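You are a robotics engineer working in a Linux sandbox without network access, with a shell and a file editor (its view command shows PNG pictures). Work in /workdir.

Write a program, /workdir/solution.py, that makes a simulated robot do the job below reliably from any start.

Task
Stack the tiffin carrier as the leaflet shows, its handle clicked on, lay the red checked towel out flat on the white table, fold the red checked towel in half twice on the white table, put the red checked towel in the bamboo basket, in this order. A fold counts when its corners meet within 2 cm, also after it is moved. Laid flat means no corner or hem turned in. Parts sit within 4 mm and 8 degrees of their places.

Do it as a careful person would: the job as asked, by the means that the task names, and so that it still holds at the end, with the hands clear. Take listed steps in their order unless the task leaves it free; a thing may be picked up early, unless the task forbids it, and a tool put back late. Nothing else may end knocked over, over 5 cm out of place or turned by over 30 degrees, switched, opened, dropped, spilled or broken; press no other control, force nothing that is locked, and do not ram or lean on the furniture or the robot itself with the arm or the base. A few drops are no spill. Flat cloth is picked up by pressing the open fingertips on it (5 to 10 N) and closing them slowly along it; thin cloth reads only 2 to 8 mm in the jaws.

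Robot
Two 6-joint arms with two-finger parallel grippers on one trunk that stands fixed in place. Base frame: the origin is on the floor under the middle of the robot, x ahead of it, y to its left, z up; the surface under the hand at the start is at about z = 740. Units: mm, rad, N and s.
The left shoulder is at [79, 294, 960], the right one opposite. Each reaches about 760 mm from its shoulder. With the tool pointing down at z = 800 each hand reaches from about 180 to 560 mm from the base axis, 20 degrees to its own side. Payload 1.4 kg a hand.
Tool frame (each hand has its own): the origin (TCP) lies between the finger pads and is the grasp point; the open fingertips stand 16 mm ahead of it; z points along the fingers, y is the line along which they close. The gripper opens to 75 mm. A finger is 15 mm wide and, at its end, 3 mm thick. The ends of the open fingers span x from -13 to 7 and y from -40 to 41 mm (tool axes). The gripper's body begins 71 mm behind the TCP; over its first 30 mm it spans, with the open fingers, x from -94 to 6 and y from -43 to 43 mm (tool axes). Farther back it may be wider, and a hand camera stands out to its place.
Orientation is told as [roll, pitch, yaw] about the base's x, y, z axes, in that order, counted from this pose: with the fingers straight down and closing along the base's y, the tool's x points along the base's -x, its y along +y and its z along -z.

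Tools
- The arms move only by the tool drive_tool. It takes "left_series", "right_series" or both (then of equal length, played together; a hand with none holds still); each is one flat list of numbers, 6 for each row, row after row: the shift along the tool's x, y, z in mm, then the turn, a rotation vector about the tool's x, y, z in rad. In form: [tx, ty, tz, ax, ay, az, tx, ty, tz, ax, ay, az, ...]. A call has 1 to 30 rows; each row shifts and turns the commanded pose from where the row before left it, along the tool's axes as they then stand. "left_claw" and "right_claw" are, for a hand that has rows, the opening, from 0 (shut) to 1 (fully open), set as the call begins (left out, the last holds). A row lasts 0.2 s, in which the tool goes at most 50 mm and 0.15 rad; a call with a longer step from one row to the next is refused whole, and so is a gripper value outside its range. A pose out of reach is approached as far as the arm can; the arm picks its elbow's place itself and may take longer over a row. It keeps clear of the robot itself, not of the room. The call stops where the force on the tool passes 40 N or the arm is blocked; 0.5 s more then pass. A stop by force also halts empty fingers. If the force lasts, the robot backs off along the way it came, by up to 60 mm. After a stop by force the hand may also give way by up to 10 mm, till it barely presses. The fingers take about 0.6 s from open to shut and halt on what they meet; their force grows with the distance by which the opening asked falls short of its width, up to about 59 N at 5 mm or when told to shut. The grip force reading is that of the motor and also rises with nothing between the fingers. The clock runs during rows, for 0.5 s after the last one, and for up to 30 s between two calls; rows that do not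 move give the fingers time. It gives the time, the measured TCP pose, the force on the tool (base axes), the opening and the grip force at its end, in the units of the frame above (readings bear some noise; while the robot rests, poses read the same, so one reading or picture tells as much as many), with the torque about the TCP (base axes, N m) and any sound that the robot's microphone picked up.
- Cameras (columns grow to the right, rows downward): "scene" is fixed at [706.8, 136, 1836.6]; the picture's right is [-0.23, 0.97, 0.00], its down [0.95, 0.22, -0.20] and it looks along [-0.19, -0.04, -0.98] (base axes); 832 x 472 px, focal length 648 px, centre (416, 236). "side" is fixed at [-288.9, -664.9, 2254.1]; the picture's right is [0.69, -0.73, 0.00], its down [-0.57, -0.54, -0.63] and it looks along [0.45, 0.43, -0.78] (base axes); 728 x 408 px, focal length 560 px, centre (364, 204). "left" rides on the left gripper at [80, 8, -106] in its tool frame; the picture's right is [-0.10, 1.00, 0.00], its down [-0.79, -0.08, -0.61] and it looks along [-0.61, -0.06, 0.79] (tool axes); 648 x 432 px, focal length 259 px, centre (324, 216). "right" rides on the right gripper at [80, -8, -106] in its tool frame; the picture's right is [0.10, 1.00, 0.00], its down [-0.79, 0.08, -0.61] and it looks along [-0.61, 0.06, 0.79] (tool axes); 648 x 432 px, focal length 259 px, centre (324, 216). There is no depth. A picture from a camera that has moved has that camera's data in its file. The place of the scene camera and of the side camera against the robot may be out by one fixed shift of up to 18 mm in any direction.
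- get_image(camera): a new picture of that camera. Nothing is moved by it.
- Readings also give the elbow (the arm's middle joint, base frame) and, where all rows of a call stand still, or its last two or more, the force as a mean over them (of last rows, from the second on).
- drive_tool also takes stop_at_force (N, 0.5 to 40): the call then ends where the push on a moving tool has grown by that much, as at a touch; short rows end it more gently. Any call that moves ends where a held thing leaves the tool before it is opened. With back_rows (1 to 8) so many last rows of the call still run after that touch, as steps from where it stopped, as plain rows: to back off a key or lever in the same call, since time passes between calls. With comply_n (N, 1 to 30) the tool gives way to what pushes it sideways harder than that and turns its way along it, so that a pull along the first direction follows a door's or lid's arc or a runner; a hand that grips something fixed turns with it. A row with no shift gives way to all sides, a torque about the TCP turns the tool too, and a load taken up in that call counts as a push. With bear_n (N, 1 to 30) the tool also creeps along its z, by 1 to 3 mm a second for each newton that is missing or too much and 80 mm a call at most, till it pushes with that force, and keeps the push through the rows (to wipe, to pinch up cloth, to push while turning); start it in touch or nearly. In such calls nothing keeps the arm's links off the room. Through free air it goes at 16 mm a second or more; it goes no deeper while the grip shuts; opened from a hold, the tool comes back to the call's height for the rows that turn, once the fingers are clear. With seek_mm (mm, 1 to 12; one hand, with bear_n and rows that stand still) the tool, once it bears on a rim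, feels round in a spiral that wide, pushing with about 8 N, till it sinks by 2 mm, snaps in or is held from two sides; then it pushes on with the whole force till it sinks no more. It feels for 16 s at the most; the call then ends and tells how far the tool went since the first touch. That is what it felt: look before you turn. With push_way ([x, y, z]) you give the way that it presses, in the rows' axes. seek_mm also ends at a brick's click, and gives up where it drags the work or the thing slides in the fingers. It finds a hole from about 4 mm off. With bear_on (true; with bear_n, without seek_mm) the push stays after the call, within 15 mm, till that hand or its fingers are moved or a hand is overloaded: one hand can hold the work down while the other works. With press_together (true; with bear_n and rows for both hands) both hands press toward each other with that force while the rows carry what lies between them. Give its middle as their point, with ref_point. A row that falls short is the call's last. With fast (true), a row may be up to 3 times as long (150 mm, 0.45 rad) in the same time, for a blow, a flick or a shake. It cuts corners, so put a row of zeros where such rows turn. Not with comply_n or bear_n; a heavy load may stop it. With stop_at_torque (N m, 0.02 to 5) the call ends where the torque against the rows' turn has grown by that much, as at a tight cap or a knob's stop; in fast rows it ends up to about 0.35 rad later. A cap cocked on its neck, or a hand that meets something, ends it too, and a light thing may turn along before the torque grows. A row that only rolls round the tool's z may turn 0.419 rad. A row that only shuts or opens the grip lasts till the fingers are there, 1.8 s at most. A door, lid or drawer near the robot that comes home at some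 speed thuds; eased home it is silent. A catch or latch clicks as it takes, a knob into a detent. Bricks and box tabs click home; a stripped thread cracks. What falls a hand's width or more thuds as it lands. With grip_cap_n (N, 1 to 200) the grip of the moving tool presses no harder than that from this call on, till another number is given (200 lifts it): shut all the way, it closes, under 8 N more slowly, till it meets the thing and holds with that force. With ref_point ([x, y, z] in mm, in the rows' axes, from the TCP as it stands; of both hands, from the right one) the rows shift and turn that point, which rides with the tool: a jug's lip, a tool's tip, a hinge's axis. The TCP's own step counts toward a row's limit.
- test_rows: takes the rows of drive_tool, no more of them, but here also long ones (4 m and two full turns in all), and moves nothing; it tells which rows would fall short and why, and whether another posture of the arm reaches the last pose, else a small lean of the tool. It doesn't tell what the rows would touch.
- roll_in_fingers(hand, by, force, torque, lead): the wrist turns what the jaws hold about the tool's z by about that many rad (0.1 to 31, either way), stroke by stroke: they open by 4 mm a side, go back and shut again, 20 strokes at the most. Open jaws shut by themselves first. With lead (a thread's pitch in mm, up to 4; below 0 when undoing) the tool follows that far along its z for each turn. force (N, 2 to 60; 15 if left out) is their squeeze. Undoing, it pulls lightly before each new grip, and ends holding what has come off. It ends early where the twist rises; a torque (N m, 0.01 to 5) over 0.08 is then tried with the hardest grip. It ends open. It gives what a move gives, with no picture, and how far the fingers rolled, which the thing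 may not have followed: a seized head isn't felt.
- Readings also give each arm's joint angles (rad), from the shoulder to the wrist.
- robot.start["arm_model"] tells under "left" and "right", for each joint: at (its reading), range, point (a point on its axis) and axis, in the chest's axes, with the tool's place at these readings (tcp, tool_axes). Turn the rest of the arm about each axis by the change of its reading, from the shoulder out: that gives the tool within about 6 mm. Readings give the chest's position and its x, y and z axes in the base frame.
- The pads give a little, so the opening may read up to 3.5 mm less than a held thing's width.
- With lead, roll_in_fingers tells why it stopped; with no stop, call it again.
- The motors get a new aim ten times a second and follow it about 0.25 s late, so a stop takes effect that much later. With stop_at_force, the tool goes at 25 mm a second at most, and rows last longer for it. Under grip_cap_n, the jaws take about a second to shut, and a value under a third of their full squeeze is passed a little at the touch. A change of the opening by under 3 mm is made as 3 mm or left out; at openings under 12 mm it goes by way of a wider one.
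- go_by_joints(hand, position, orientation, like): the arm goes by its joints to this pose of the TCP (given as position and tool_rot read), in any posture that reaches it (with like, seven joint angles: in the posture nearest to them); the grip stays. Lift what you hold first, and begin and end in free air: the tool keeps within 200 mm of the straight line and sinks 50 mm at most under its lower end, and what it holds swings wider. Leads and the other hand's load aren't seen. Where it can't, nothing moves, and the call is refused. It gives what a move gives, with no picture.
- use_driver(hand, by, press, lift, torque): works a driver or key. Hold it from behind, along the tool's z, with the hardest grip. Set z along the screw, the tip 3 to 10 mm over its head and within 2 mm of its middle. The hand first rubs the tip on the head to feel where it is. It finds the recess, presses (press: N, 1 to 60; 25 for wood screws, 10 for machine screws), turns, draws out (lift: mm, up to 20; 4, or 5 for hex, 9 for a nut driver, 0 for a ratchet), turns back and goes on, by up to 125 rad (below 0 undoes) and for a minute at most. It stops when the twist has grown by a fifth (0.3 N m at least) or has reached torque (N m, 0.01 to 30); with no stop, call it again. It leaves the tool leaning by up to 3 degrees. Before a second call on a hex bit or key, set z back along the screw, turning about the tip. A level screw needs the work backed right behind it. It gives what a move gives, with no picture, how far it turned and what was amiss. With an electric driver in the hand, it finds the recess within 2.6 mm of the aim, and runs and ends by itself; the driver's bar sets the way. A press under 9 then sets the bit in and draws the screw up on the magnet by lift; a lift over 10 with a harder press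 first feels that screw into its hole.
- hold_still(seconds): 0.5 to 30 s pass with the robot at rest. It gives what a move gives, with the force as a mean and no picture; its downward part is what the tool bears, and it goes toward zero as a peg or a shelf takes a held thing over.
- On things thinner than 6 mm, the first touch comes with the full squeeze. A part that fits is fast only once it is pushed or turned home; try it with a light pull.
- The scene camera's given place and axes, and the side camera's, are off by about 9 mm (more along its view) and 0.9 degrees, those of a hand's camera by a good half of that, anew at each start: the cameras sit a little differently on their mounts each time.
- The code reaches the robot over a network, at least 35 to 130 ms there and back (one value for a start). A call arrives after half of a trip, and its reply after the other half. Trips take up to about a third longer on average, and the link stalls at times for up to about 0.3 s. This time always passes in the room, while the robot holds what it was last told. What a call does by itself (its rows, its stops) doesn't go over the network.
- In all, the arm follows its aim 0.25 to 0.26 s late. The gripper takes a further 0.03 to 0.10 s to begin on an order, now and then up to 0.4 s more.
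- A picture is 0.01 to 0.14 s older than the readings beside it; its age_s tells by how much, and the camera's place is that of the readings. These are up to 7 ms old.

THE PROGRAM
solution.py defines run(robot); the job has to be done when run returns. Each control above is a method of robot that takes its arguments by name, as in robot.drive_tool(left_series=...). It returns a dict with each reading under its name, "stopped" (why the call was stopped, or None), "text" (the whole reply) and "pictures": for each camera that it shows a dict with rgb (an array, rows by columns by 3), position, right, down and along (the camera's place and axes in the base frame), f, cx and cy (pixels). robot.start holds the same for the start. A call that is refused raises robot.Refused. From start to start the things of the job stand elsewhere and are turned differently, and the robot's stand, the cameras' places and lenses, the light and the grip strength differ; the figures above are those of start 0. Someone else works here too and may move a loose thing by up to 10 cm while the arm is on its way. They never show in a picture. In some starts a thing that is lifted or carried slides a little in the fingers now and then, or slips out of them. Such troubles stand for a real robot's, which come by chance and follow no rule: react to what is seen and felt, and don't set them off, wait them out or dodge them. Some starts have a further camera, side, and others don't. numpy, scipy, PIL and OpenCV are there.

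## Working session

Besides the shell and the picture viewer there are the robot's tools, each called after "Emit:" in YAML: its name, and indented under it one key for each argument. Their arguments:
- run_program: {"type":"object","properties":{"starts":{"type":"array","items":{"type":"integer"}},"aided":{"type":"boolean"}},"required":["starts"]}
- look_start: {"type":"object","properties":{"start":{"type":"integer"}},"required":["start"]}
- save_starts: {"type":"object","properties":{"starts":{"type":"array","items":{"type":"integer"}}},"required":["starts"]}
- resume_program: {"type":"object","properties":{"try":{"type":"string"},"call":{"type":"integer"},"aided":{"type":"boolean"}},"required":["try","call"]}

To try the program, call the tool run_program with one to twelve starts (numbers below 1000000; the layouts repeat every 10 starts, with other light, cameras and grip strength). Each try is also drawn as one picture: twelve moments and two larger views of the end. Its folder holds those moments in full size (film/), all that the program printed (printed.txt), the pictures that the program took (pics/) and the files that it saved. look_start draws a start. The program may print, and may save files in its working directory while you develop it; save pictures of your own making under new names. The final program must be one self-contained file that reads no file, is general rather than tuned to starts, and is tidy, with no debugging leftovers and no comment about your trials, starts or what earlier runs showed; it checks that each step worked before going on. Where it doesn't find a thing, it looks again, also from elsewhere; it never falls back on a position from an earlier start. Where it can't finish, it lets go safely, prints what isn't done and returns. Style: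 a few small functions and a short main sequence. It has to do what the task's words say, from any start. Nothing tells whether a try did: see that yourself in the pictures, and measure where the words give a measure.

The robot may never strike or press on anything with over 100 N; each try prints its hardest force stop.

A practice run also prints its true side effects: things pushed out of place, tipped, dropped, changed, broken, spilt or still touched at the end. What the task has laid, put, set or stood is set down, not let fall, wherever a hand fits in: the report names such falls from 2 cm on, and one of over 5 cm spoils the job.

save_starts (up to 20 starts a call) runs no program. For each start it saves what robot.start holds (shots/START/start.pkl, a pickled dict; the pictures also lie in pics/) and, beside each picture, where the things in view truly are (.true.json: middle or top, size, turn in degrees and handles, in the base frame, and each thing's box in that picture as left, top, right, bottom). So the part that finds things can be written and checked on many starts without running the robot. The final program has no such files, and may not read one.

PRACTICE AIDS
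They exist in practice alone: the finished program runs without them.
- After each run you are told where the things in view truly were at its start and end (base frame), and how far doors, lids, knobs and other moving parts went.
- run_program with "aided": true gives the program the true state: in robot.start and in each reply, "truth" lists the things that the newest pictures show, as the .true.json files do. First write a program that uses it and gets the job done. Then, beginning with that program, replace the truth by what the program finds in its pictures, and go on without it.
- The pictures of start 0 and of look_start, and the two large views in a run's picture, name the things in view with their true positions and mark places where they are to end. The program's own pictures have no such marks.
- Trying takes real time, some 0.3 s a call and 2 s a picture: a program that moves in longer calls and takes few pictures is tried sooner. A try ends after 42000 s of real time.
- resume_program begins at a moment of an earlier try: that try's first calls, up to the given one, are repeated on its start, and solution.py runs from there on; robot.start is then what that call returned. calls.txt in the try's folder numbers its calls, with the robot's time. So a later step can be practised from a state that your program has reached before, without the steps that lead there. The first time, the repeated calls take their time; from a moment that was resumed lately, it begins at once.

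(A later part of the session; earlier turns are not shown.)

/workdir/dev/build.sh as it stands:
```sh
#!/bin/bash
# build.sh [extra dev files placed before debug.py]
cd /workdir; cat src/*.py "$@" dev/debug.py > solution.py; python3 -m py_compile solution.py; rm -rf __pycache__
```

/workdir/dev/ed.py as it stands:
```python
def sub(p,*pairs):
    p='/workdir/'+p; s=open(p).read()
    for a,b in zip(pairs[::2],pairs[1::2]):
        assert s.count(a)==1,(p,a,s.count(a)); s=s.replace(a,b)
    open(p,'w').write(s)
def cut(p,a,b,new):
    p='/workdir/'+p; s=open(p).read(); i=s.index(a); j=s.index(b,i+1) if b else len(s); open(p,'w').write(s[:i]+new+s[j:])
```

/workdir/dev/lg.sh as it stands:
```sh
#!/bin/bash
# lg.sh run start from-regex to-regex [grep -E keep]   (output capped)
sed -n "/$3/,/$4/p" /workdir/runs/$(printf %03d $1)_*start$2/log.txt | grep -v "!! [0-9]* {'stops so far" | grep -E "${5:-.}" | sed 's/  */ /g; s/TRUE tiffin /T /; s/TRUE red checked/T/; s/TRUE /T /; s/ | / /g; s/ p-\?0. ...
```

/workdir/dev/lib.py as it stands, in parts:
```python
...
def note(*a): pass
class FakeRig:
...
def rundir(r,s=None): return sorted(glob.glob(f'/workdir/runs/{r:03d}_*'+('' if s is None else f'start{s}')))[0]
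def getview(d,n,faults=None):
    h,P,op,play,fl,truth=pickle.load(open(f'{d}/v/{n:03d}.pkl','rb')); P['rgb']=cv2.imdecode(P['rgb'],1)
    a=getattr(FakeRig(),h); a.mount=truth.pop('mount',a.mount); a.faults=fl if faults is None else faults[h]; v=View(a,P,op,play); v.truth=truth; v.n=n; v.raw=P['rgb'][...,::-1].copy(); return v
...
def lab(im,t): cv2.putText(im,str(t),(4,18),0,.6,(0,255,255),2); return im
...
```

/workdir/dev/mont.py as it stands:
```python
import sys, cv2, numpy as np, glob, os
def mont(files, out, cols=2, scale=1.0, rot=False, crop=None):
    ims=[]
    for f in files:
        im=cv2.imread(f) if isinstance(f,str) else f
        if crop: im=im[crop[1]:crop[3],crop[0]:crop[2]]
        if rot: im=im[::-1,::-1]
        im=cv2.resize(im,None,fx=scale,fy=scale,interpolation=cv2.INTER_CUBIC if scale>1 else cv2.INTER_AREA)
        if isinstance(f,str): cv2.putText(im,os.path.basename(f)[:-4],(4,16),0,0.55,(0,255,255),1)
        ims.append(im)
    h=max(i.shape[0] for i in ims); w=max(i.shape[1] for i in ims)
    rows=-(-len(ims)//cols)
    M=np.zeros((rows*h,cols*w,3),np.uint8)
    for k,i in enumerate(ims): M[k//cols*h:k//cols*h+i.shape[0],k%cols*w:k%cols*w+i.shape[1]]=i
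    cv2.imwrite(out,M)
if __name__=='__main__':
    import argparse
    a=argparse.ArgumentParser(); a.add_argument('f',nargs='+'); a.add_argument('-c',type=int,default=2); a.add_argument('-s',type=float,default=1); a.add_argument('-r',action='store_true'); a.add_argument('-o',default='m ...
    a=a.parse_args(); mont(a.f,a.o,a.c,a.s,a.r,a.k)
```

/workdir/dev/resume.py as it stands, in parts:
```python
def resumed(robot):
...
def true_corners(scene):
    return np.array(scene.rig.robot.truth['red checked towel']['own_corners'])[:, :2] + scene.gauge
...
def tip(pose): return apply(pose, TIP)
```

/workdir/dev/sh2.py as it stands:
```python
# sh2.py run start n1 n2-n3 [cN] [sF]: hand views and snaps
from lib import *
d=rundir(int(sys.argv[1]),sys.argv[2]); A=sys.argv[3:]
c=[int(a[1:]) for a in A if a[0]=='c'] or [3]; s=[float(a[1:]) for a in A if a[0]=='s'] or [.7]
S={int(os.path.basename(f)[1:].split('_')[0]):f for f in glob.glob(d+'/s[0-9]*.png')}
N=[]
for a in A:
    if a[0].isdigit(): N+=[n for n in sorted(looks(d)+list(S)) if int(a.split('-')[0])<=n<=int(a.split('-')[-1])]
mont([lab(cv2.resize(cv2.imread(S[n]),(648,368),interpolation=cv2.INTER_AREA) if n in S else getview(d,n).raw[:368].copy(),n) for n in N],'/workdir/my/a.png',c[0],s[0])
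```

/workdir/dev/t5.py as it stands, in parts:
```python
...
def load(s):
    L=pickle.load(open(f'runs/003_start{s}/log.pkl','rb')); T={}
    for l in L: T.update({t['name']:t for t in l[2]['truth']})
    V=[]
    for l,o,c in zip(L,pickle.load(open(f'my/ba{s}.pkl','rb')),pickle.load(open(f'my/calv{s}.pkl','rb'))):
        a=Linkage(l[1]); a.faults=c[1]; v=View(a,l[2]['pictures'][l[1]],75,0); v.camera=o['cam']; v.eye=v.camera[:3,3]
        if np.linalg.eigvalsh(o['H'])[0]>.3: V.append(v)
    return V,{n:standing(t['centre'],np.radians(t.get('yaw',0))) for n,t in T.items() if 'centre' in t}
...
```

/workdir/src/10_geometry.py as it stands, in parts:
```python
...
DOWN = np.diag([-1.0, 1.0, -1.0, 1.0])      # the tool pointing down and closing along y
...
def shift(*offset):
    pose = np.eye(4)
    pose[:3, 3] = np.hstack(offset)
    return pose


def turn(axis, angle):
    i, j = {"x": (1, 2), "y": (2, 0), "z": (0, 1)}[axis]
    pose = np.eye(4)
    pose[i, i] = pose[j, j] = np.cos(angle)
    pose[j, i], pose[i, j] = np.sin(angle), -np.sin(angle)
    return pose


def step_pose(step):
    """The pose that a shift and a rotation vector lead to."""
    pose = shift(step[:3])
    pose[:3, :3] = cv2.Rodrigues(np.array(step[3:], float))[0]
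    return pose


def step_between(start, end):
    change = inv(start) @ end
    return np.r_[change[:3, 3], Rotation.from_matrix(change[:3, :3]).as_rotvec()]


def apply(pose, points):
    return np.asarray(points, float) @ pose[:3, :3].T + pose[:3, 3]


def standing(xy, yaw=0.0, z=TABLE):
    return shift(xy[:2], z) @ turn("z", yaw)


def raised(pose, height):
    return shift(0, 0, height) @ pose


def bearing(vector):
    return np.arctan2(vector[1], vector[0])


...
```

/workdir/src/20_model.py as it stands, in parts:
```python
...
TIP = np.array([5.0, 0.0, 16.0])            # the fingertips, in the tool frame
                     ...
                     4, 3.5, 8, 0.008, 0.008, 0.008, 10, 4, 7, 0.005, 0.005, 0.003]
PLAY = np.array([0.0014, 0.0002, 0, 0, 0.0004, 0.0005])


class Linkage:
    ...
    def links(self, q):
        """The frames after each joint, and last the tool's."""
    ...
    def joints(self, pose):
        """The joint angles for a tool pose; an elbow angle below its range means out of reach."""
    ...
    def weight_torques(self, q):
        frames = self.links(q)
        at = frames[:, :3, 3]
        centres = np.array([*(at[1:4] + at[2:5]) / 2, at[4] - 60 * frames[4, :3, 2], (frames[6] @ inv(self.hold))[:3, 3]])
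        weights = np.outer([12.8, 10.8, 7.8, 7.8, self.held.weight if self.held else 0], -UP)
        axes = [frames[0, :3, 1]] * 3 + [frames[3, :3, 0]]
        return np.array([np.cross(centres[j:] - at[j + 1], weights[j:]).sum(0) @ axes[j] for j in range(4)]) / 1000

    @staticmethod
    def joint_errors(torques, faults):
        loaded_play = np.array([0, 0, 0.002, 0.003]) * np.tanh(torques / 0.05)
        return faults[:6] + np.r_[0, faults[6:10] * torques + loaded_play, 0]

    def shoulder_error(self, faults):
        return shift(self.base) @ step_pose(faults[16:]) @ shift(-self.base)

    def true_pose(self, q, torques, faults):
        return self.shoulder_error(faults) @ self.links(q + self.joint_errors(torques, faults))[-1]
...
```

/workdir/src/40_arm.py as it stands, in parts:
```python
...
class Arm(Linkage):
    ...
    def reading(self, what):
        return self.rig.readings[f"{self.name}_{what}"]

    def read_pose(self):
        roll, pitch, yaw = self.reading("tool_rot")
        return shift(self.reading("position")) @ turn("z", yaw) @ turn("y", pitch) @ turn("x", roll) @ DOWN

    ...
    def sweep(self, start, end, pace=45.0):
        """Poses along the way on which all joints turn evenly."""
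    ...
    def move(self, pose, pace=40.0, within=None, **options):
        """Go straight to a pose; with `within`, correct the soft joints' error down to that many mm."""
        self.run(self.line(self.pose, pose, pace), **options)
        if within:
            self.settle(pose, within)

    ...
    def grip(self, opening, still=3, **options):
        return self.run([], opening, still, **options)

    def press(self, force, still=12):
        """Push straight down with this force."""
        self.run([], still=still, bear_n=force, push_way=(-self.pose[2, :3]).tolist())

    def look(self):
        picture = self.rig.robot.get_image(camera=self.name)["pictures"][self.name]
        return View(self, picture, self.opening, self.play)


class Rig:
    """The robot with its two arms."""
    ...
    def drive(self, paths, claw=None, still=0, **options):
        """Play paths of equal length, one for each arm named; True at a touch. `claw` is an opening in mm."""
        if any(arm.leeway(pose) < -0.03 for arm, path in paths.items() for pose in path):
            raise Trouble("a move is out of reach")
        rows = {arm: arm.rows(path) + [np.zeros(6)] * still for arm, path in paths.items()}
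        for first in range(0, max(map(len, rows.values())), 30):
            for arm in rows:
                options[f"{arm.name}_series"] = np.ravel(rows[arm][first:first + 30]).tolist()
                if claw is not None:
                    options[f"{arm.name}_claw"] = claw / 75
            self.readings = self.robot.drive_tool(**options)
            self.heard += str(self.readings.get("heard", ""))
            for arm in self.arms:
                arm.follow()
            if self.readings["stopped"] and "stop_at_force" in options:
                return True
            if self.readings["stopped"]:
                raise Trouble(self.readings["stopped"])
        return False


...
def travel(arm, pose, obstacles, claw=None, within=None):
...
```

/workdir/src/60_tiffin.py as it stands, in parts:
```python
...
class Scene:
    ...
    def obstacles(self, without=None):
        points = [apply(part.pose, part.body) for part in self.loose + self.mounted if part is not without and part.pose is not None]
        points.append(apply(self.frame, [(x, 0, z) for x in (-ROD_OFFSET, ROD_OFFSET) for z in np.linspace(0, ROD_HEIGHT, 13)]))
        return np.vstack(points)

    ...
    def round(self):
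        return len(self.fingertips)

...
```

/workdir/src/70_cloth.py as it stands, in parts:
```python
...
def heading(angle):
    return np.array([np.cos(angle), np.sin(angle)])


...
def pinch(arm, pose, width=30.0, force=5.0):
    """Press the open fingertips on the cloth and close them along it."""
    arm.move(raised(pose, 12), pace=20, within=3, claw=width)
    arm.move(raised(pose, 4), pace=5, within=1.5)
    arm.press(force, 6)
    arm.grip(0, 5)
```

View /workdir/my/a.png

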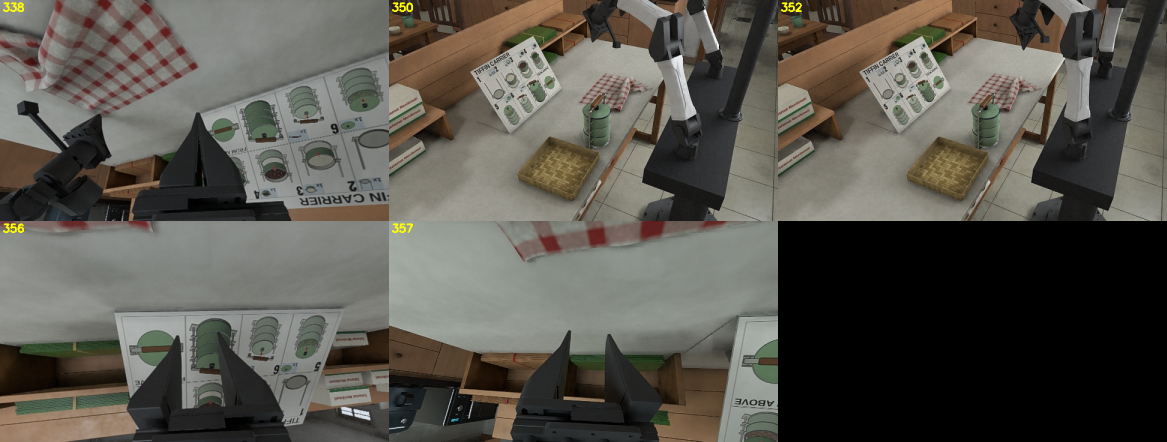

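```bash
cd /workdir/dev; cat > x5.py <<'E'
def run(robot):
    scene = resumed(robot); rig = scene.rig; left, right = rig.arms; obs = scene.obstacles(); e = scene.edge[0, 3]
    arm = right
    for lean, width, force, bear, margin in [(.45, 30, 8, 0, 3), (.45, 30, 8, 1, 3), (.7, 30, 8, 0, 3), (.7, 30, 8, 1, 3), (.7, 42, 8, 1, 3), (.7, 30, 12, 1, 3), (.7, 30, 8, 1, 8), (.45, 22, 8, 1, 3), (.45, 30, 4, 1, 3), (.45, 42, 5, 0, 3)]:
        T = true_corners(scene); A = T[3]; inward = heading(bearing(T[0] - T[3]) + np.pi / 4)
        yaw = bearing(inward) + np.pi + 0.5
        legs = [heading(bearing(inward) + a) for a in (-np.pi / 4, np.pi / 4)]
        place = A + sum(leg * max(9, margin + (width / 2 + 1) * abs(leg @ heading(yaw + np.pi / 2))) for leg in legs)
        pose = standing(place, yaw) @ turn('y', -lean) @ DOWN @ shift(-TIP)
        travel(arm, raised(pose, 40), obs, claw=width)
        arm.move(raised(pose, 12), pace=20, within=3); arm.move(raised(pose, 4), pace=5, within=2)
        p0 = tip(arm.pose)
        arm.press(force, 8); p1 = tip(arm.pose); F = arm.reading('contact_force'); t = rig.readings['clock']
        arm.grip(0, 5, **(dict(bear_n=force, push_way=(-arm.pose[2, :3]).tolist()) if bear else {}))
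        dt = rig.readings['clock'] - t; op = arm.opening; p2 = tip(arm.pose); roll = np.degrees(arm.pose[2, 1]); text = rig.readings['text']
        arm.press(1, 5)
        arm.move(raised(pose, 60), pace=12, within=4); n = arm.look().n
        z = rig.robot.truth['red checked towel']['own_corners'][3]
        note('TRIAL', n, lean, width, force, bear, margin, 'F', F[2], 'slide', p1 - p0, p2 - p1, 'roll', roll, 'dt', dt, 'op', op, arm.opening, 'corner', np.r_[true_corners(scene)[3], z[2]] - tip(arm.pose))
        arm.move(shift(-4, 0, 4) @ pose, pace=12); arm.grip(width + 4); arm.move(raised(pose, 50), pace=15); arm.look()
    note('TEXT', text)
CALL = 367
E
cd ..; dev/build.sh dev/resume.py dev/x5.py; tail -1 runs/017_start29/calls.txt
```

```text
367 453.2 s get_image
```

Emit:
resume_program:
  try: "017_start29"
  call: 367
  aided: true

```text
start 29: the program ran to its end; ended at 604 s after 101 calls; force stops 0; side effects: none; picture: runs/018_start29/film.png
truly, at the start (base frame, mm): tiffin frame middle [420.0, 250.0, 831.0], turned -90.0 degrees; rice tier middle [441.0, -83.0, 766.0], turned 21.0 degrees; rendang tier middle [404.0, 87.0, 766.0], turned 93.0 degrees; green bean tier middle [560.0, 250.0, 766.0], turned -90.0 degrees; tiffin lid middle [610.0, -94.0, 753.0], turned -95.0 degrees; tiffin handle middle [571.0, 71.0, 749.0], turned -92.0 degrees; red checked towel middle [569.0, -303.0, 762.0], its own corners [[670.0, -248.0, 750.0], [600.0, -325.0, 741.0], [478.0, -380.0, 741.0], [575.0, -252.0, 776.0]], 21% lying open; white table top [737.0, 240.0, 740.0], turned -90.0 degrees; towel basket top [465.0, 463.0, 744.0], turned -88.0 degrees; bamboo basket middle [465.0, 463.0, 757.0], turned -88.0 degrees
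truly, at the end (base frame, mm): tiffin frame middle [419.0, 250.0, 831.0], turned -90.0 degrees; rice tier middle [419.0, 250.0, 770.0], turned -90.0 degrees; rendang tier middle [418.0, 249.0, 816.0], turned -91.0 degrees; green bean tier middle [418.0, 251.0, 862.0], turned -90.0 degrees; tiffin lid middle [420.0, 251.0, 895.0], turned -82.0 degrees; tiffin handle middle [419.0, 250.0, 923.0], turned -90.0 degrees; red checked towel middle [584.0, -208.0, 743.0], its own corners [[783.0, -91.0, 743.0], [456.0, -16.0, 741.0], [405.0, -344.0, 747.0], [695.0, -349.0, 741.0]], 92% lying open; white table top [737.0, 240.0, 740.0], turned -90.0 degrees; towel basket top [465.0, 463.0, 744.0], turned -88.0 degrees; bamboo basket middle [465.0, 463.0, 757.0], turned -88.0 degrees; banana leaf bundle middle [1055.0, -210.0, 752.0], turned -89.0 degrees; banana leaf bundle middle [1055.0, -210.0, 904.0], turned -91.0 degrees; wrapping paper ream middle [1055.0, -545.0, 755.0], turned -91.0 degrees; wrapping paper ream middle [1055.0, -540.0, 896.0], turned -90.0 degrees
~~~~^^^^^^^^^^^^^^^^^^^^^^^^^^^^^^^^^^^^^^^^
  File "solution.py", line 592, in travel
    raise Trouble(f"the {arm.name} hand finds no free way")
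<run_path>.Trouble: the right hand finds no free way
```

```bash
cd /workdir && grep TRIAL runs/018_start29/log.txt; cd dev; python3 sh2.py 18 29 $(grep TRIAL ../runs/018_start29/log.txt | cut -d' ' -f2) c4 s0.5
```

```text
TRIAL 379 0.45 30 8 0 3 F 5.60 slide [7.7,-0.1,-4.5] [3.2,-0.6,0.1] roll 0.61 dt 6.40 op 0.60 0.60 corner [25.9,-24.3,-57.1]
TRIAL 393 0.45 30 8 1 3 F 5.00 slide [8.2,-0.1,-4.8] [13.0,0.0,-0.9] roll 1.53 dt 6.30 op 2.40 2.40 corner [8.0,-6.0,8.0]
TRIAL 407 0.70 30 8 0 3 F 5.30 slide [13.8,0.3,-1.5] [1.6,-1.2,-0.4] roll 0.76 dt 6.40 op 1.20 0.00 corner [20.8,-29.7,-52.8]
TRIAL 420 0.70 30 8 1 3 F 3.90 slide [12.7,-0.3,-2.6] [22.3,-1.3,-1.4] roll 2.52 dt 6.40 op 0.00 0.00 corner [17.7,-27.4,-59.9]
TRIAL 434 0.70 42 8 1 3 F 5.30 slide [13.5,0.4,-2.6] [16.3,1.1,-0.6] roll 2.44 dt 3.60 op 2.40 2.40 corner [11.3,-7.5,5.5]
TRIAL 449 0.70 30 12 1 3 F 6.50 slide [20.7,0.4,-2.9] [28.2,-2.3,-1.1] roll 4.41 dt 4.80 op 2.40 2.40 corner [10.1,-9.1,6.0]
TRIAL 464 0.70 30 8 1 8 F 3.80 slide [11.1,0.1,-1.5] [21.6,-2.3,-1.5] roll 4.05 dt 6.30 op 3.30 3.30 corner [3.1,-9.3,-3.8]
```

View /workdir/my/a.png

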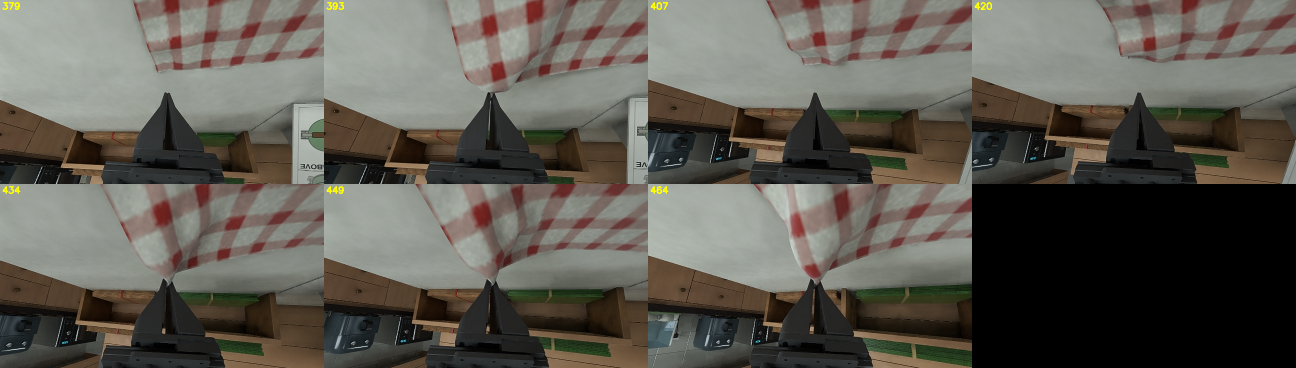

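```bash
cd /workdir/dev; cat > x6.py <<'E'
def run(robot):
    rig = Rig(robot); arm = rig.right; data = []
    cmd = [arm.read_pose()]
    raw = robot.r.drive_tool
    def drive(**k):
        for row in np.reshape(k['right_series'], (-1, 6)): cmd[0] = cmd[0] @ step_pose(row)
        r = rig.readings = raw(**k)
        data.append((cmd[0].copy(), arm.read_pose(), r['right_contact_force'], r['right_ft_torque'])); return r
    robot.drive_tool = drive
    rs = np.random.RandomState(1)
    for place, yaw, lean in (((470, -460), 0.3, 0.6), ((590, -460), -0.7, 0.7)):
        pose = standing(place, yaw) @ turn('y', -lean) @ DOWN @ shift(-TIP)
        arm.run(arm.sweep(arm.pose, raised(pose, 150)), claw=30); arm.move(raised(pose, 8), pace=20, within=2); arm.move(pose, pace=4)
        for k in range(5):
            arm.run([raised(arm.pose, -7)], still=3)
        arm.move(raised(arm.pose, 150))
    import pickle; pickle.dump(data, open('k.pkl', 'wb'))
E
cd ..; dev/build.sh dev/x6.py
```

```text
(no output)
```

Emit:
run_program:
  starts: [0,1,2]
  aided: true

```text
start 0: the program ran to its end; ended at 31 s after 20 calls; force stops 0; side effects: none; picture: runs/019_start0/film.png
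truly, at the start (base frame, mm): tiffin frame middle [387.0, 261.0, 831.0], turned 100.0 degrees; rice tier middle [437.0, -59.0, 766.0], turned -166.0 degrees; rendang tier middle [420.0, 98.0, 766.0], turned 180.0 degrees; green bean tier middle [529.0, 249.0, 766.0], turned -93.0 degrees; tiffin lid middle [610.0, -94.0, 753.0], turned -92.0 degrees; tiffin handle middle [571.0, 60.0, 749.0], turned -96.0 degrees; red checked towel middle [499.0, -306.0, 760.0], its own corners [[603.0, -285.0, 746.0], [523.0, -346.0, 741.0], [386.0, -354.0, 741.0], [516.0, -252.0, 784.0]], 20% lying open; white table top [737.0, 240.0, 740.0], turned -90.0 degrees; towel basket top [535.0, 496.0, 744.0], turned -93.0 degrees; bamboo basket middle [535.0, 496.0, 757.0], turned -93.0 degrees
truly, at the end (base frame, mm): tiffin frame middle [387.0, 261.0, 831.0], turned 100.0 degrees; rice tier middle [437.0, -59.0, 766.0], turned -166.0 degrees; rendang tier middle [420.0, 98.0, 766.0], turned 180.0 degrees; green bean tier middle [529.0, 249.0, 766.0], turned -93.0 degrees; tiffin lid middle [610.0, -94.0, 753.0], turned -92.0 degrees; tiffin handle middle [571.0, 60.0, 749.0], turned -96.0 degrees; red checked towel middle [499.0, -306.0, 760.0], its own corners [[603.0, -285.0, 746.0], [523.0, -346.0, 741.0], [386.0, -354.0, 741.0], [516.0, -252.0, 784.0]], 20% lying open; white table top [737.0, 240.0, 740.0], turned -90.0 degrees; towel basket top [535.0, 496.0, 744.0], turned -93.0 degrees; bamboo basket middle [535.0, 496.0, 757.0], turned -93.0 degrees

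start 1: the program ran to its end; ended at 28 s after 19 calls; force stops 0; side effects: none; picture: runs/019_start1/film.png
truly, at the start (base frame, mm): tiffin frame middle [420.0, 300.0, 831.0], turned -90.0 degrees; rice tier middle [429.0, -43.0, 766.0], turned -1.0 degrees; rendang tier middle [434.0, 124.0, 766.0], turned 140.0 degrees; green bean tier middle [560.0, 300.0, 766.0], turned -90.0 degrees; tiffin lid middle [602.0, -73.0, 753.0], turned -126.0 degrees; tiffin handle middle [563.0, 105.0, 749.0], turned -87.0 degrees; red checked towel middle [536.0, -263.0, 761.0], its own corners [[626.0, -210.0, 749.0], [569.0, -285.0, 741.0], [440.0, -346.0, 741.0], [552.0, -217.0, 772.0]], 20% lying open; white table top [737.0, 290.0, 740.0], turned -90.0 degrees; towel basket top [497.0, 543.0, 744.0], turned -96.0 degrees; bamboo basket middle [497.0, 543.0, 757.0], turned -96.0 degrees
truly, at the end (base frame, mm): tiffin frame middle [420.0, 300.0, 831.0], turned -90.0 degrees; rice tier middle [429.0, -43.0, 766.0], turned -1.0 degrees; rendang tier middle [434.0, 124.0, 766.0], turned 140.0 degrees; green bean tier middle [560.0, 300.0, 766.0], turned -90.0 degrees; tiffin lid middle [602.0, -73.0, 753.0], turned -126.0 degrees; tiffin handle middle [563.0, 105.0, 749.0], turned -87.0 degrees; red checked towel middle [536.0, -263.0, 761.0], its own corners [[626.0, -210.0, 749.0], [569.0, -285.0, 741.0], [440.0, -346.0, 741.0], [552.0, -217.0, 772.0]], 20% lying open; white table top [737.0, 290.0, 740.0], turned -90.0 degrees; towel basket top [497.0, 543.0, 744.0], turned -96.0 degrees; bamboo basket middle [497.0, 543.0, 757.0], turned -96.0 degrees

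start 2: the program ran to its end; ended at 29 s after 18 calls; force stops 0; side effects: none; picture: runs/019_start2/film.png
truly, at the start (base frame, mm): tiffin frame middle [428.0, 251.0, 831.0], turned -90.0 degrees; rice tier middle [435.0, -61.0, 766.0], turned -174.0 degrees; rendang tier middle [440.0, 104.0, 766.0], turned 178.0 degrees; green bean tier middle [560.0, 250.0, 766.0], turned -90.0 degrees; tiffin lid middle [587.0, -80.0, 753.0], turned -93.0 degrees; tiffin handle middle [580.0, 66.0, 749.0], turned -93.0 degrees; red checked towel middle [528.0, -257.0, 761.0], its own corners [[620.0, -216.0, 749.0], [563.0, -285.0, 741.0], [431.0, -335.0, 741.0], [567.0, -179.0, 741.0]], 20% lying open; white table top [737.0, 240.0, 740.0], turned -90.0 degrees; towel basket top [486.0, 472.0, 744.0], turned -81.0 degrees; bamboo basket middle [486.0, 472.0, 757.0], turned -81.0 degrees
truly, at the end (base frame, mm): tiffin frame middle [428.0, 251.0, 831.0], turned -90.0 degrees; rice tier middle [435.0, -61.0, 766.0], turned -174.0 degrees; rendang tier middle [440.0, 104.0, 766.0], turned 178.0 degrees; green bean tier middle [560.0, 250.0, 766.0], turned -90.0 degrees; tiffin lid middle [587.0, -80.0, 753.0], turned -93.0 degrees; tiffin handle middle [580.0, 66.0, 749.0], turned -93.0 degrees; red checked towel middle [528.0, -257.0, 761.0], its own corners [[620.0, -216.0, 749.0], [563.0, -285.0, 741.0], [431.0, -335.0, 741.0], [567.0, -179.0, 741.0]], 20% lying open; white table top [737.0, 240.0, 740.0], turned -90.0 degrees; towel basket top [486.0, 472.0, 744.0], turned -81.0 degrees; bamboo basket middle [486.0, 472.0, 757.0], turned -81.0 degrees
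```

```bash
cd /workdir/dev; cat > t33.py <<'E'
from lib import *
a=FakeRig().right
def jac(q,point):
    F=a.links(q); ax=np.array([F[0,:3,2],F[1,:3,1],F[2,:3,1],F[3,:3,1],F[4,:3,0],F[5,:3,2]])
    return np.c_[np.cross(ax,point-F[:6,:3,3])/1000,ax]
for s in range(3):
    D=pickle.load(open(rundir(19,s)+'/k.pkl','rb')); X=[];Y=[]
    for c,p,f,t in D:
        q=a.joints(p); X.append(a.joints(c)-q); Y.append(-jac(q,p[:3,3])@np.r_[f,t])
    X,Y=np.array(X),np.array(Y)
    if s==0:
        for x,y,d in zip(X,Y,D): print((x*1000).round(),y,d[1][:3,3].round(1),d[2])
    print(s,[(np.polyfit(X[:,j],Y[:,j],1).round(2).tolist(),np.corrcoef(X[:,j],Y[:,j])[0,1].round(2).item()) for j in range(6)])
E
python3 t33.py
```

```text
[ 2.  7.  5. -9.  6.  4.] [-0.37 -0.55 -0.56 -0.2  -0.06  0.07] [ 466.3 -463.9  906.6] [-0.1, 1.1, -1.3]
[ 1.  5.  3. -1.  1.  3.] [ 0.06  0.05 -0.24 -0.18  0.01  0.06] [ 467.3 -462.2  759.1] [-0.9, 0.3, 0.6]
[ 1.  0.  4.  6. -1.  4.] [ 0.28  0.42  0.44  0.16  0.09 -0.04] [ 466.6 -463.1  759.3] [0.4, -0.9, 0.8]
[ 2. 15.  8. -9. -6.  5.] [ 0.11  0.99  0.2  -0.11 -0.09  0.01] [ 466.4 -463.5  758.9] [-1.4, 0.2, 3.1]
[  1.  33.  11. -28. -11.   5.] [ 0.75  2.98  1.36  0.14 -0.06 -0.01] [ 466.9 -462.6  758.6] [-2.1, -1.2, 8.2]
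[  3.  51.  11. -46. -14.   5.] [ 0.85  3.66  0.97 -0.24 -0.19  0.04] [ 466.5 -462.9  757.9] [-4.9, -0.4, 11.1]
[  6.  69.  12. -64. -21.   4.] [ 0.85  5.49  1.1  -0.51 -0.34  0.1 ] [ 466.5 -463.2  757.3] [-8.1, 1.0, 17.0]
[  6.  87.  13. -84. -22.   6.] [ 0.91  6.64  0.95 -0.84 -0.37  0.15] [ 466.5 -463.3  756.8] [-10.9, 2.1, 21.1]
[  6. 106.  11. -98. -22.  11.] [ 1.04  7.92  1.08 -0.99 -0.36  0.18] [ 466.7 -463.5  756.2] [-13.1, 2.8, 25.2]
[ 3. -0. -8.  2. -4.  3.] [-0.02 -0.65 -1.3  -0.76 -0.01  0.09] [ 464.5 -458.8  863.8] [-2.9, 1.2, -0.9]
[  3.  10. -12.   8.  -8.   0.] [-0.03  0.31  1.03  0.79 -0.03 -0.  ] [ 588.3 -456.7  906.9] [3.6, -1.1, 0.3]
[ 2.  7. -4.  8. -5. -2.] [ 0.14  0.23 -0.15 -0.2   0.09 -0.04] [ 587.  -458.   761.4] [-1.1, 0.1, 1.0]
[ 2.  6. -1.  3. -6. -4.] [ 0.2   0.44  0.24  0.07  0.08 -0.05] [ 585.9 -457.3  760.2] [-0.2, -0.4, 0.9]
[ -0.  16.   3. -11.  -5.  -6.] [-0.69  1.4  -0.46 -0.66 -0.1  -0.09] [ 585.7 -456.8  756.4] [-4.9, 2.6, 4.8]
[  1.  33.   1. -25.  -3.  -4.] [-0.26  2.26  0.62 -0.03 -0.   -0.04] [ 585.4 -457.7  756.4] [-2.9, 1.2, 5.4]
[  2.  48.   2. -41.  -3.  -4.] [-0.18  3.04  0.34 -0.41  0.09 -0.11] [ 585.3 -458.1  755.9] [-6.0, 1.9, 8.1]
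[  1.  64.   2. -57.  -2.  -5.] [-0.55  4.78  0.55 -0.62  0.08 -0.14] [ 585.3 -458.2  755.4] [-9.2, 3.5, 12.7]
[ -5.  75.  11. -82.  21. -12.] [-0.54  5.27 -0.04 -1.19  0.28 -0.21] [ 585.5 -458.9  755.1] [-12.7, 4.6, 15.1]
[ -4.  92.   9. -96.  21. -13.] [-1.06  6.62  0.44 -1.14  0.17 -0.16] [ 585.5 -459.   754.7] [-13.8, 5.9, 18.2]
[-5. -9.  9. -1.  3. -3.] [-0.57 -0.26 -0.08  0.04 -0.15  0.03] [ 585.7 -458.6  862.1] [0.6, 0.9, -0.6]
0 [([152.06, -0.15], 0.77), ([76.03, -0.17], 0.99), ([39.12, 0.15], 0.4), ([10.2, -0.03], 0.76), ([12.27, 0.0], 0.82), ([14.77, -0.0], 0.89)]
1 [([120.1, -0.0], 0.88), ([75.19, -0.32], 0.98), ([118.67, -0.34], 0.72), ([5.32, -0.35], 0.39), ([14.75, 0.06], 0.87), ([25.09, -0.05], 0.88)]
2 [([183.57, -0.09], 0.74), ([77.27, -0.28], 0.99), ([101.24, -0.57], 0.73), ([6.76, -0.36], 0.79), ([15.51, 0.06], 0.63), ([14.18, 0.01], 0.82)]
```

```bash
cd /workdir/dev; python3 - <<'E'
from ed import *
sub('src/20_model.py','''PLAY = np.array([0.0014, 0.0002, 0, 0, 0.0004, 0.0005])
''','''PLAY = np.array([0.0014, 0.0002, 0, 0, 0.0004, 0.0005])
STIFFNESS = np.array([80, 80, 80, 10, 10, 10])      # N m per rad
''','''    @staticmethod
    def joint_errors''','''    def winding(self, q, force):
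        """The step of the command by which the fingertips push straight down with this force, and do not slide."""
        frames = self.links(q)
        levers = np.cross(frames[range(6), :3, [2, 1, 1, 1, 0, 2]], apply(frames[6], TIP) - frames[:6, :3, 3])[:, 2] / 1000
        return step_between(frames[6], self.links(q - force * levers / STIFFNESS)[6])

    @staticmethod
    def joint_errors''')
sub('src/40_arm.py','''        """Play paths of equal length, one for each arm named; True at a touch. `claw` is an opening in mm."""
''','''        """Follow paths of equal length, one for each arm named; True at a touch. `claw` is an opening in mm."""
''','''        rows = {arm: arm.rows(path) + [np.zeros(6)] * still for arm, path in paths.items()}
''','''        return self.play({arm: arm.rows(path) for arm, path in paths.items()}, claw, still, **options)

    def play(self, steps, claw=None, still=0, **options):
        rows = {arm: steps[arm] + [np.zeros(6)] * still for arm in steps}
''')
sub('dev/x5.py',"arm.press(force, 8);","step = arm.winding(arm.angles, force / 4); rig.play({arm: [step] * 4});",
"arm.grip(0, 5, **(dict(bear_n=force, push_way=(-arm.pose[2, :3]).tolist()) if bear else {}))","arm.grip(0, 5)",
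"arm.press(1, 5)","rig.play({arm: [-step] * 4})","raised(pose, 4), pace=5","raised(pose, 2), pace=5",
"[(.45, 30, 8, 0, 3), (.45, 30, 8, 1, 3), (.7, 30, 8, 0, 3), (.7, 30, 8, 1, 3), (.7, 42, 8, 1, 3), (.7, 30, 12, 1, 3), (.7, 30, 8, 1, 8), (.45, 22, 8, 1, 3), (.45, 30, 4, 1, 3), (.45, 42, 5, 0, 3)]",
"[(.45, 30, 8, 0, 3), (.7, 30, 8, 0, 3), (.7, 40, 8, 0, 3), (.7, 40, 5, 0, 3), (.7, 30, 12, 0, 3), (.7, 30, 8, 0, 8), (.45, 22, 8, 0, 3), (.45, 30, 4, 0, 3), (.45, 40, 8, 0, -2), (.7, 50, 8, 0, -4)]")
E
cd ..; dev/build.sh dev/resume.py dev/x5.py
```

```text
(no output)
```

Emit:
resume_program:
  try: "017_start29"
  call: 367
  aided: true

```text
start 29: the program ran to its end; ended at 468 s after 7 calls; force stops 0; side effects: none; picture: runs/020_start29/film.png
truly, at the start (base frame, mm): tiffin frame middle [420.0, 250.0, 831.0], turned -90.0 degrees; rice tier middle [441.0, -83.0, 766.0], turned 21.0 degrees; rendang tier middle [404.0, 87.0, 766.0], turned 93.0 degrees; green bean tier middle [560.0, 250.0, 766.0], turned -90.0 degrees; tiffin lid middle [610.0, -94.0, 753.0], turned -95.0 degrees; tiffin handle middle [571.0, 71.0, 749.0], turned -92.0 degrees; red checked towel middle [569.0, -303.0, 762.0], its own corners [[670.0, -248.0, 750.0], [600.0, -325.0, 741.0], [478.0, -380.0, 741.0], [575.0, -252.0, 776.0]], 21% lying open; white table top [737.0, 240.0, 740.0], turned -90.0 degrees; towel basket top [465.0, 463.0, 744.0], turned -88.0 degrees; bamboo basket middle [465.0, 463.0, 757.0], turned -88.0 degrees
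truly, at the end (base frame, mm): tiffin frame middle [419.0, 250.0, 831.0], turned -90.0 degrees; rice tier middle [419.0, 250.0, 770.0], turned -90.0 degrees; rendang tier middle [418.0, 249.0, 816.0], turned -91.0 degrees; green bean tier middle [418.0, 251.0, 862.0], turned -90.0 degrees; tiffin lid middle [420.0, 251.0, 895.0], turned -82.0 degrees; tiffin handle middle [419.0, 250.0, 923.0], turned -90.0 degrees; red checked towel middle [493.0, -131.0, 746.0], its own corners [[629.0, 35.0, 743.0], [407.0, 16.0, 741.0], [330.0, -240.0, 745.0], [630.0, -295.0, 743.0]], 69% lying open; white table top [737.0, 240.0, 740.0], turned -90.0 degrees; towel basket top [465.0, 463.0, 744.0], turned -88.0 degrees; bamboo basket middle [465.0, 463.0, 757.0], turned -88.0 degrees
solution.py", line 566, in play
    raise Trouble(self.readings["stopped"])
<run_path>.Trouble: stopped in row 3 (right hand): the held thing left the tool; the commanded pose is now the measured one
```

```bash
cd /workdir && grep TRIAL runs/020_start29/log.txt
```

```text
(no output)
```

```bash
cd /workdir && W=200 dev/lg.sh 20 29 resumed Traceback
```

```text
resumed 367 <423.6 250.6 y89.0> <326.0 0.0 y-0.0> [4.6,0.6]
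 . 368 r t455 n8 <620.1 -265.2 783.5 y-13.7 p-25.7 r0.3> F [-6.4,-0.8,0.0] op 30.00
 . 369 r t456 n2 <623.6 -269.0 754.0 y-14.5 p-26.1 r0.0> F [2.9,0.6,-0.4] op 30.00
 . 370 r t458 n3 <622.6 -269.4 743.4 y-14.5 p-26.2 r0.1> F [4.4,0.5,-0.4] op 30.00
 . 371 r t459 n4 <620.4 -268.6 739.9 y-14.6 p-25.6 r0.3> F [-1.6,-0.8,8.7] op 30.00
 T towel ([[615,46,744],[406,18,741],[332,-241,745],[627,-287,742]],0.66,780)
 . 372 r t466 n5 <619.9 -269.0 739.8 y-14.6 p-25.5 r0.2> F [0.4,-0.2,8.6] op 0.00
 T towel ([[629,35,743],[407,16,741],[330,-240,745],[627,-274,742]],0.68,780)
 . 373 r t467 n4 <623.5 -269.8 742.4 y-14.7 p-25.8 r0.1> F [-3.2,-1.0,1.1] op 0.00
 T towel ([[629,35,743],[407,16,741],[330,-240,745],[622,-295,742]],0.68,779)
 . 374 r t468 n5 <617.3 -270.4 755.4 y-14.5 p-24.5 r-0.4> F [-0.2,0.5,1.1] op 0.00
 !! 374 {'stopped': 'stopped in row 3 (right hand): the held thing left the tool; the commanded pose is now the measured one', 'stopped in row 3 (right hand)': 'the held thing left the tool; the comma
 T towel ([[629,35,743],[407,16,741],[330,-240,745],[630,-295,743]],0.69,779)
Traceback (most recent call last):
```

```bash
cd /workdir/dev; python3 - <<'E'
from ed import *
sub('dev/x5.py',"        rig.play({arm: [-step] * 4})\n        arm.move(raised(pose, 60), pace=12, within=4); n = arm.look().n\n","""        n = arm.look().n
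        try: rig.play({arm: [-step] * 4}); arm.move(raised(pose, 60), pace=12, within=4)
        except Trouble: note('LEFT')
        arm.look()
""","[(.45, 30, 8, 0, 3), (.7, 30, 8, 0, 3), (.7, 40, 8, 0, 3), (.7, 40, 5, 0, 3), (.7, 30, 12, 0, 3), (.7, 30, 8, 0, 8), (.45, 22, 8, 0, 3), (.45, 30, 4, 0, 3), (.45, 40, 8, 0, -2), (.7, 50, 8, 0, -4)]",
"[(.45, 30, 8, 0, 3), (.45, 42, 7, 0, 3), (.7, 42, 7, 0, 3), (.7, 42, 4, 0, 3), (.45, 30, 4, 0, 3), (.7, 30, 7, 0, 10), (.7, 55, 7, 0, 3), (.45, 42, 7, 0, -2), (.7, 55, 7, 0, -4), (.7, 42, 7, 0, 8), (.7, 42, 7, 0, 3), (.7, 36, 6, 0, 5)]")
E
cd ..; dev/build.sh dev/resume.py dev/x5.py
```

```text
(no output)
```

Emit:
resume_program:
  try: "017_start29"
  call: 367
  aided: true

```text
start 29: the program ran to its end; ended at 576 s after 103 calls; force stops 0; side effects: none; picture: runs/021_start29/film.png
truly, at the start (base frame, mm): tiffin frame middle [420.0, 250.0, 831.0], turned -90.0 degrees; rice tier middle [441.0, -83.0, 766.0], turned 21.0 degrees; rendang tier middle [404.0, 87.0, 766.0], turned 93.0 degrees; green bean tier middle [560.0, 250.0, 766.0], turned -90.0 degrees; tiffin lid middle [610.0, -94.0, 753.0], turned -95.0 degrees; tiffin handle middle [571.0, 71.0, 749.0], turned -92.0 degrees; red checked towel middle [569.0, -303.0, 762.0], its own corners [[670.0, -248.0, 750.0], [600.0, -325.0, 741.0], [478.0, -380.0, 741.0], [575.0, -252.0, 776.0]], 21% lying open; white table top [737.0, 240.0, 740.0], turned -90.0 degrees; towel basket top [465.0, 463.0, 744.0], turned -88.0 degrees; bamboo basket middle [465.0, 463.0, 757.0], turned -88.0 degrees
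truly, at the end (base frame, mm): tiffin frame middle [419.0, 250.0, 831.0], turned -90.0 degrees; rice tier middle [419.0, 250.0, 770.0], turned -90.0 degrees; rendang tier middle [418.0, 249.0, 816.0], turned -91.0 degrees; green bean tier middle [418.0, 251.0, 862.0], turned -90.0 degrees; tiffin lid middle [420.0, 251.0, 895.0], turned -82.0 degrees; tiffin handle middle [419.0, 250.0, 923.0], turned -90.0 degrees; red checked towel middle [560.0, -211.0, 746.0], its own corners [[768.0, -134.0, 743.0], [461.0, -5.0, 741.0], [365.0, -311.0, 747.0], [669.0, -367.0, 755.0]], 85% lying open; white table top [737.0, 240.0, 740.0], turned -90.0 degrees; towel basket top [465.0, 463.0, 744.0], turned -88.0 degrees; bamboo basket middle [465.0, 463.0, 757.0], turned -88.0 degrees; banana leaf bundle middle [1055.0, -210.0, 752.0], turned -89.0 degrees; banana leaf bundle middle [1055.0, -210.0, 904.0], turned -91.0 degrees
~~~~^^^^^^^^^^^^^^^^^^^^^^^^^^^^^^^^^^^^^^^^
  File "solution.py", line 602, in travel
    raise Trouble(f"the {arm.name} hand finds no free way")
<run_path>.Trouble: the right hand finds no free way
```

```bash
cd /workdir && grep TRIAL runs/021_start29/log.txt; cd dev; cat > tips.py <<'E'
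# tips.py run start n... : crops round the fingertips
from lib import *
d=rundir(int(sys.argv[1]),sys.argv[2])
mont([lab(cv2.resize(getview(d,int(n)).raw[110:270,240:400],None,fx=1.4,fy=1.4,interpolation=cv2.INTER_CUBIC),n) for n in sys.argv[3:]],'/workdir/my/a.png',6,1)
E
python3 tips.py 21 29 $(grep TRIAL ../runs/021_start29/log.txt | cut -d' ' -f2)
```

```text
TRIAL 373 0.45 30 8 0 3 F 8.70 slide [-2.2,0.9,-3.5] [-0.5,-0.4,-0.1] roll 0.19 dt 6.30 op 0.00 0.00 corner [16.3,-24.3,-17.3]
TRIAL 386 0.45 42 7 0 3 F 9.00 slide [-1.1,0.5,-2.5] [0.5,0.5,-0.3] roll 0.03 dt 2.40 op 2.10 2.10 corner [-1.1,-2.9,13.8]
TRIAL 401 0.70 42 7 0 3 F 7.40 slide [-1.2,0.5,-2.3] [0.6,1.4,-0.2] roll 0.39 dt 2.60 op 2.10 2.10 corner [13.9,-8.9,12.4]
TRIAL 415 0.70 42 4 0 3 F 4.90 slide [-0.0,0.6,-1.7] [0.3,-0.1,-0.1] roll 0.13 dt 2.60 op 2.40 2.40 corner [11.6,-8.7,12.2]
TRIAL 431 0.45 30 4 0 3 F 4.70 slide [-0.7,0.2,-1.4] [-0.2,0.1,-0.2] roll 0.36 dt 6.40 op 3.00 3.00 corner [9.1,-9.9,9.3]
TRIAL 448 0.70 30 7 0 10 F 6.10 slide [-1.3,1.0,-2.3] [0.6,0.5,-0.6] roll 0.38 dt 6.30 op 2.40 2.40 corner [11.3,-43.7,4.6]
TRIAL 462 0.70 55 7 0 3 F 8.60 slide [-0.5,1.3,-2.1] [1.7,0.1,0.1] roll 0.39 dt 2.70 op 3.00 3.00 corner [11.7,-13.0,13.2]
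```

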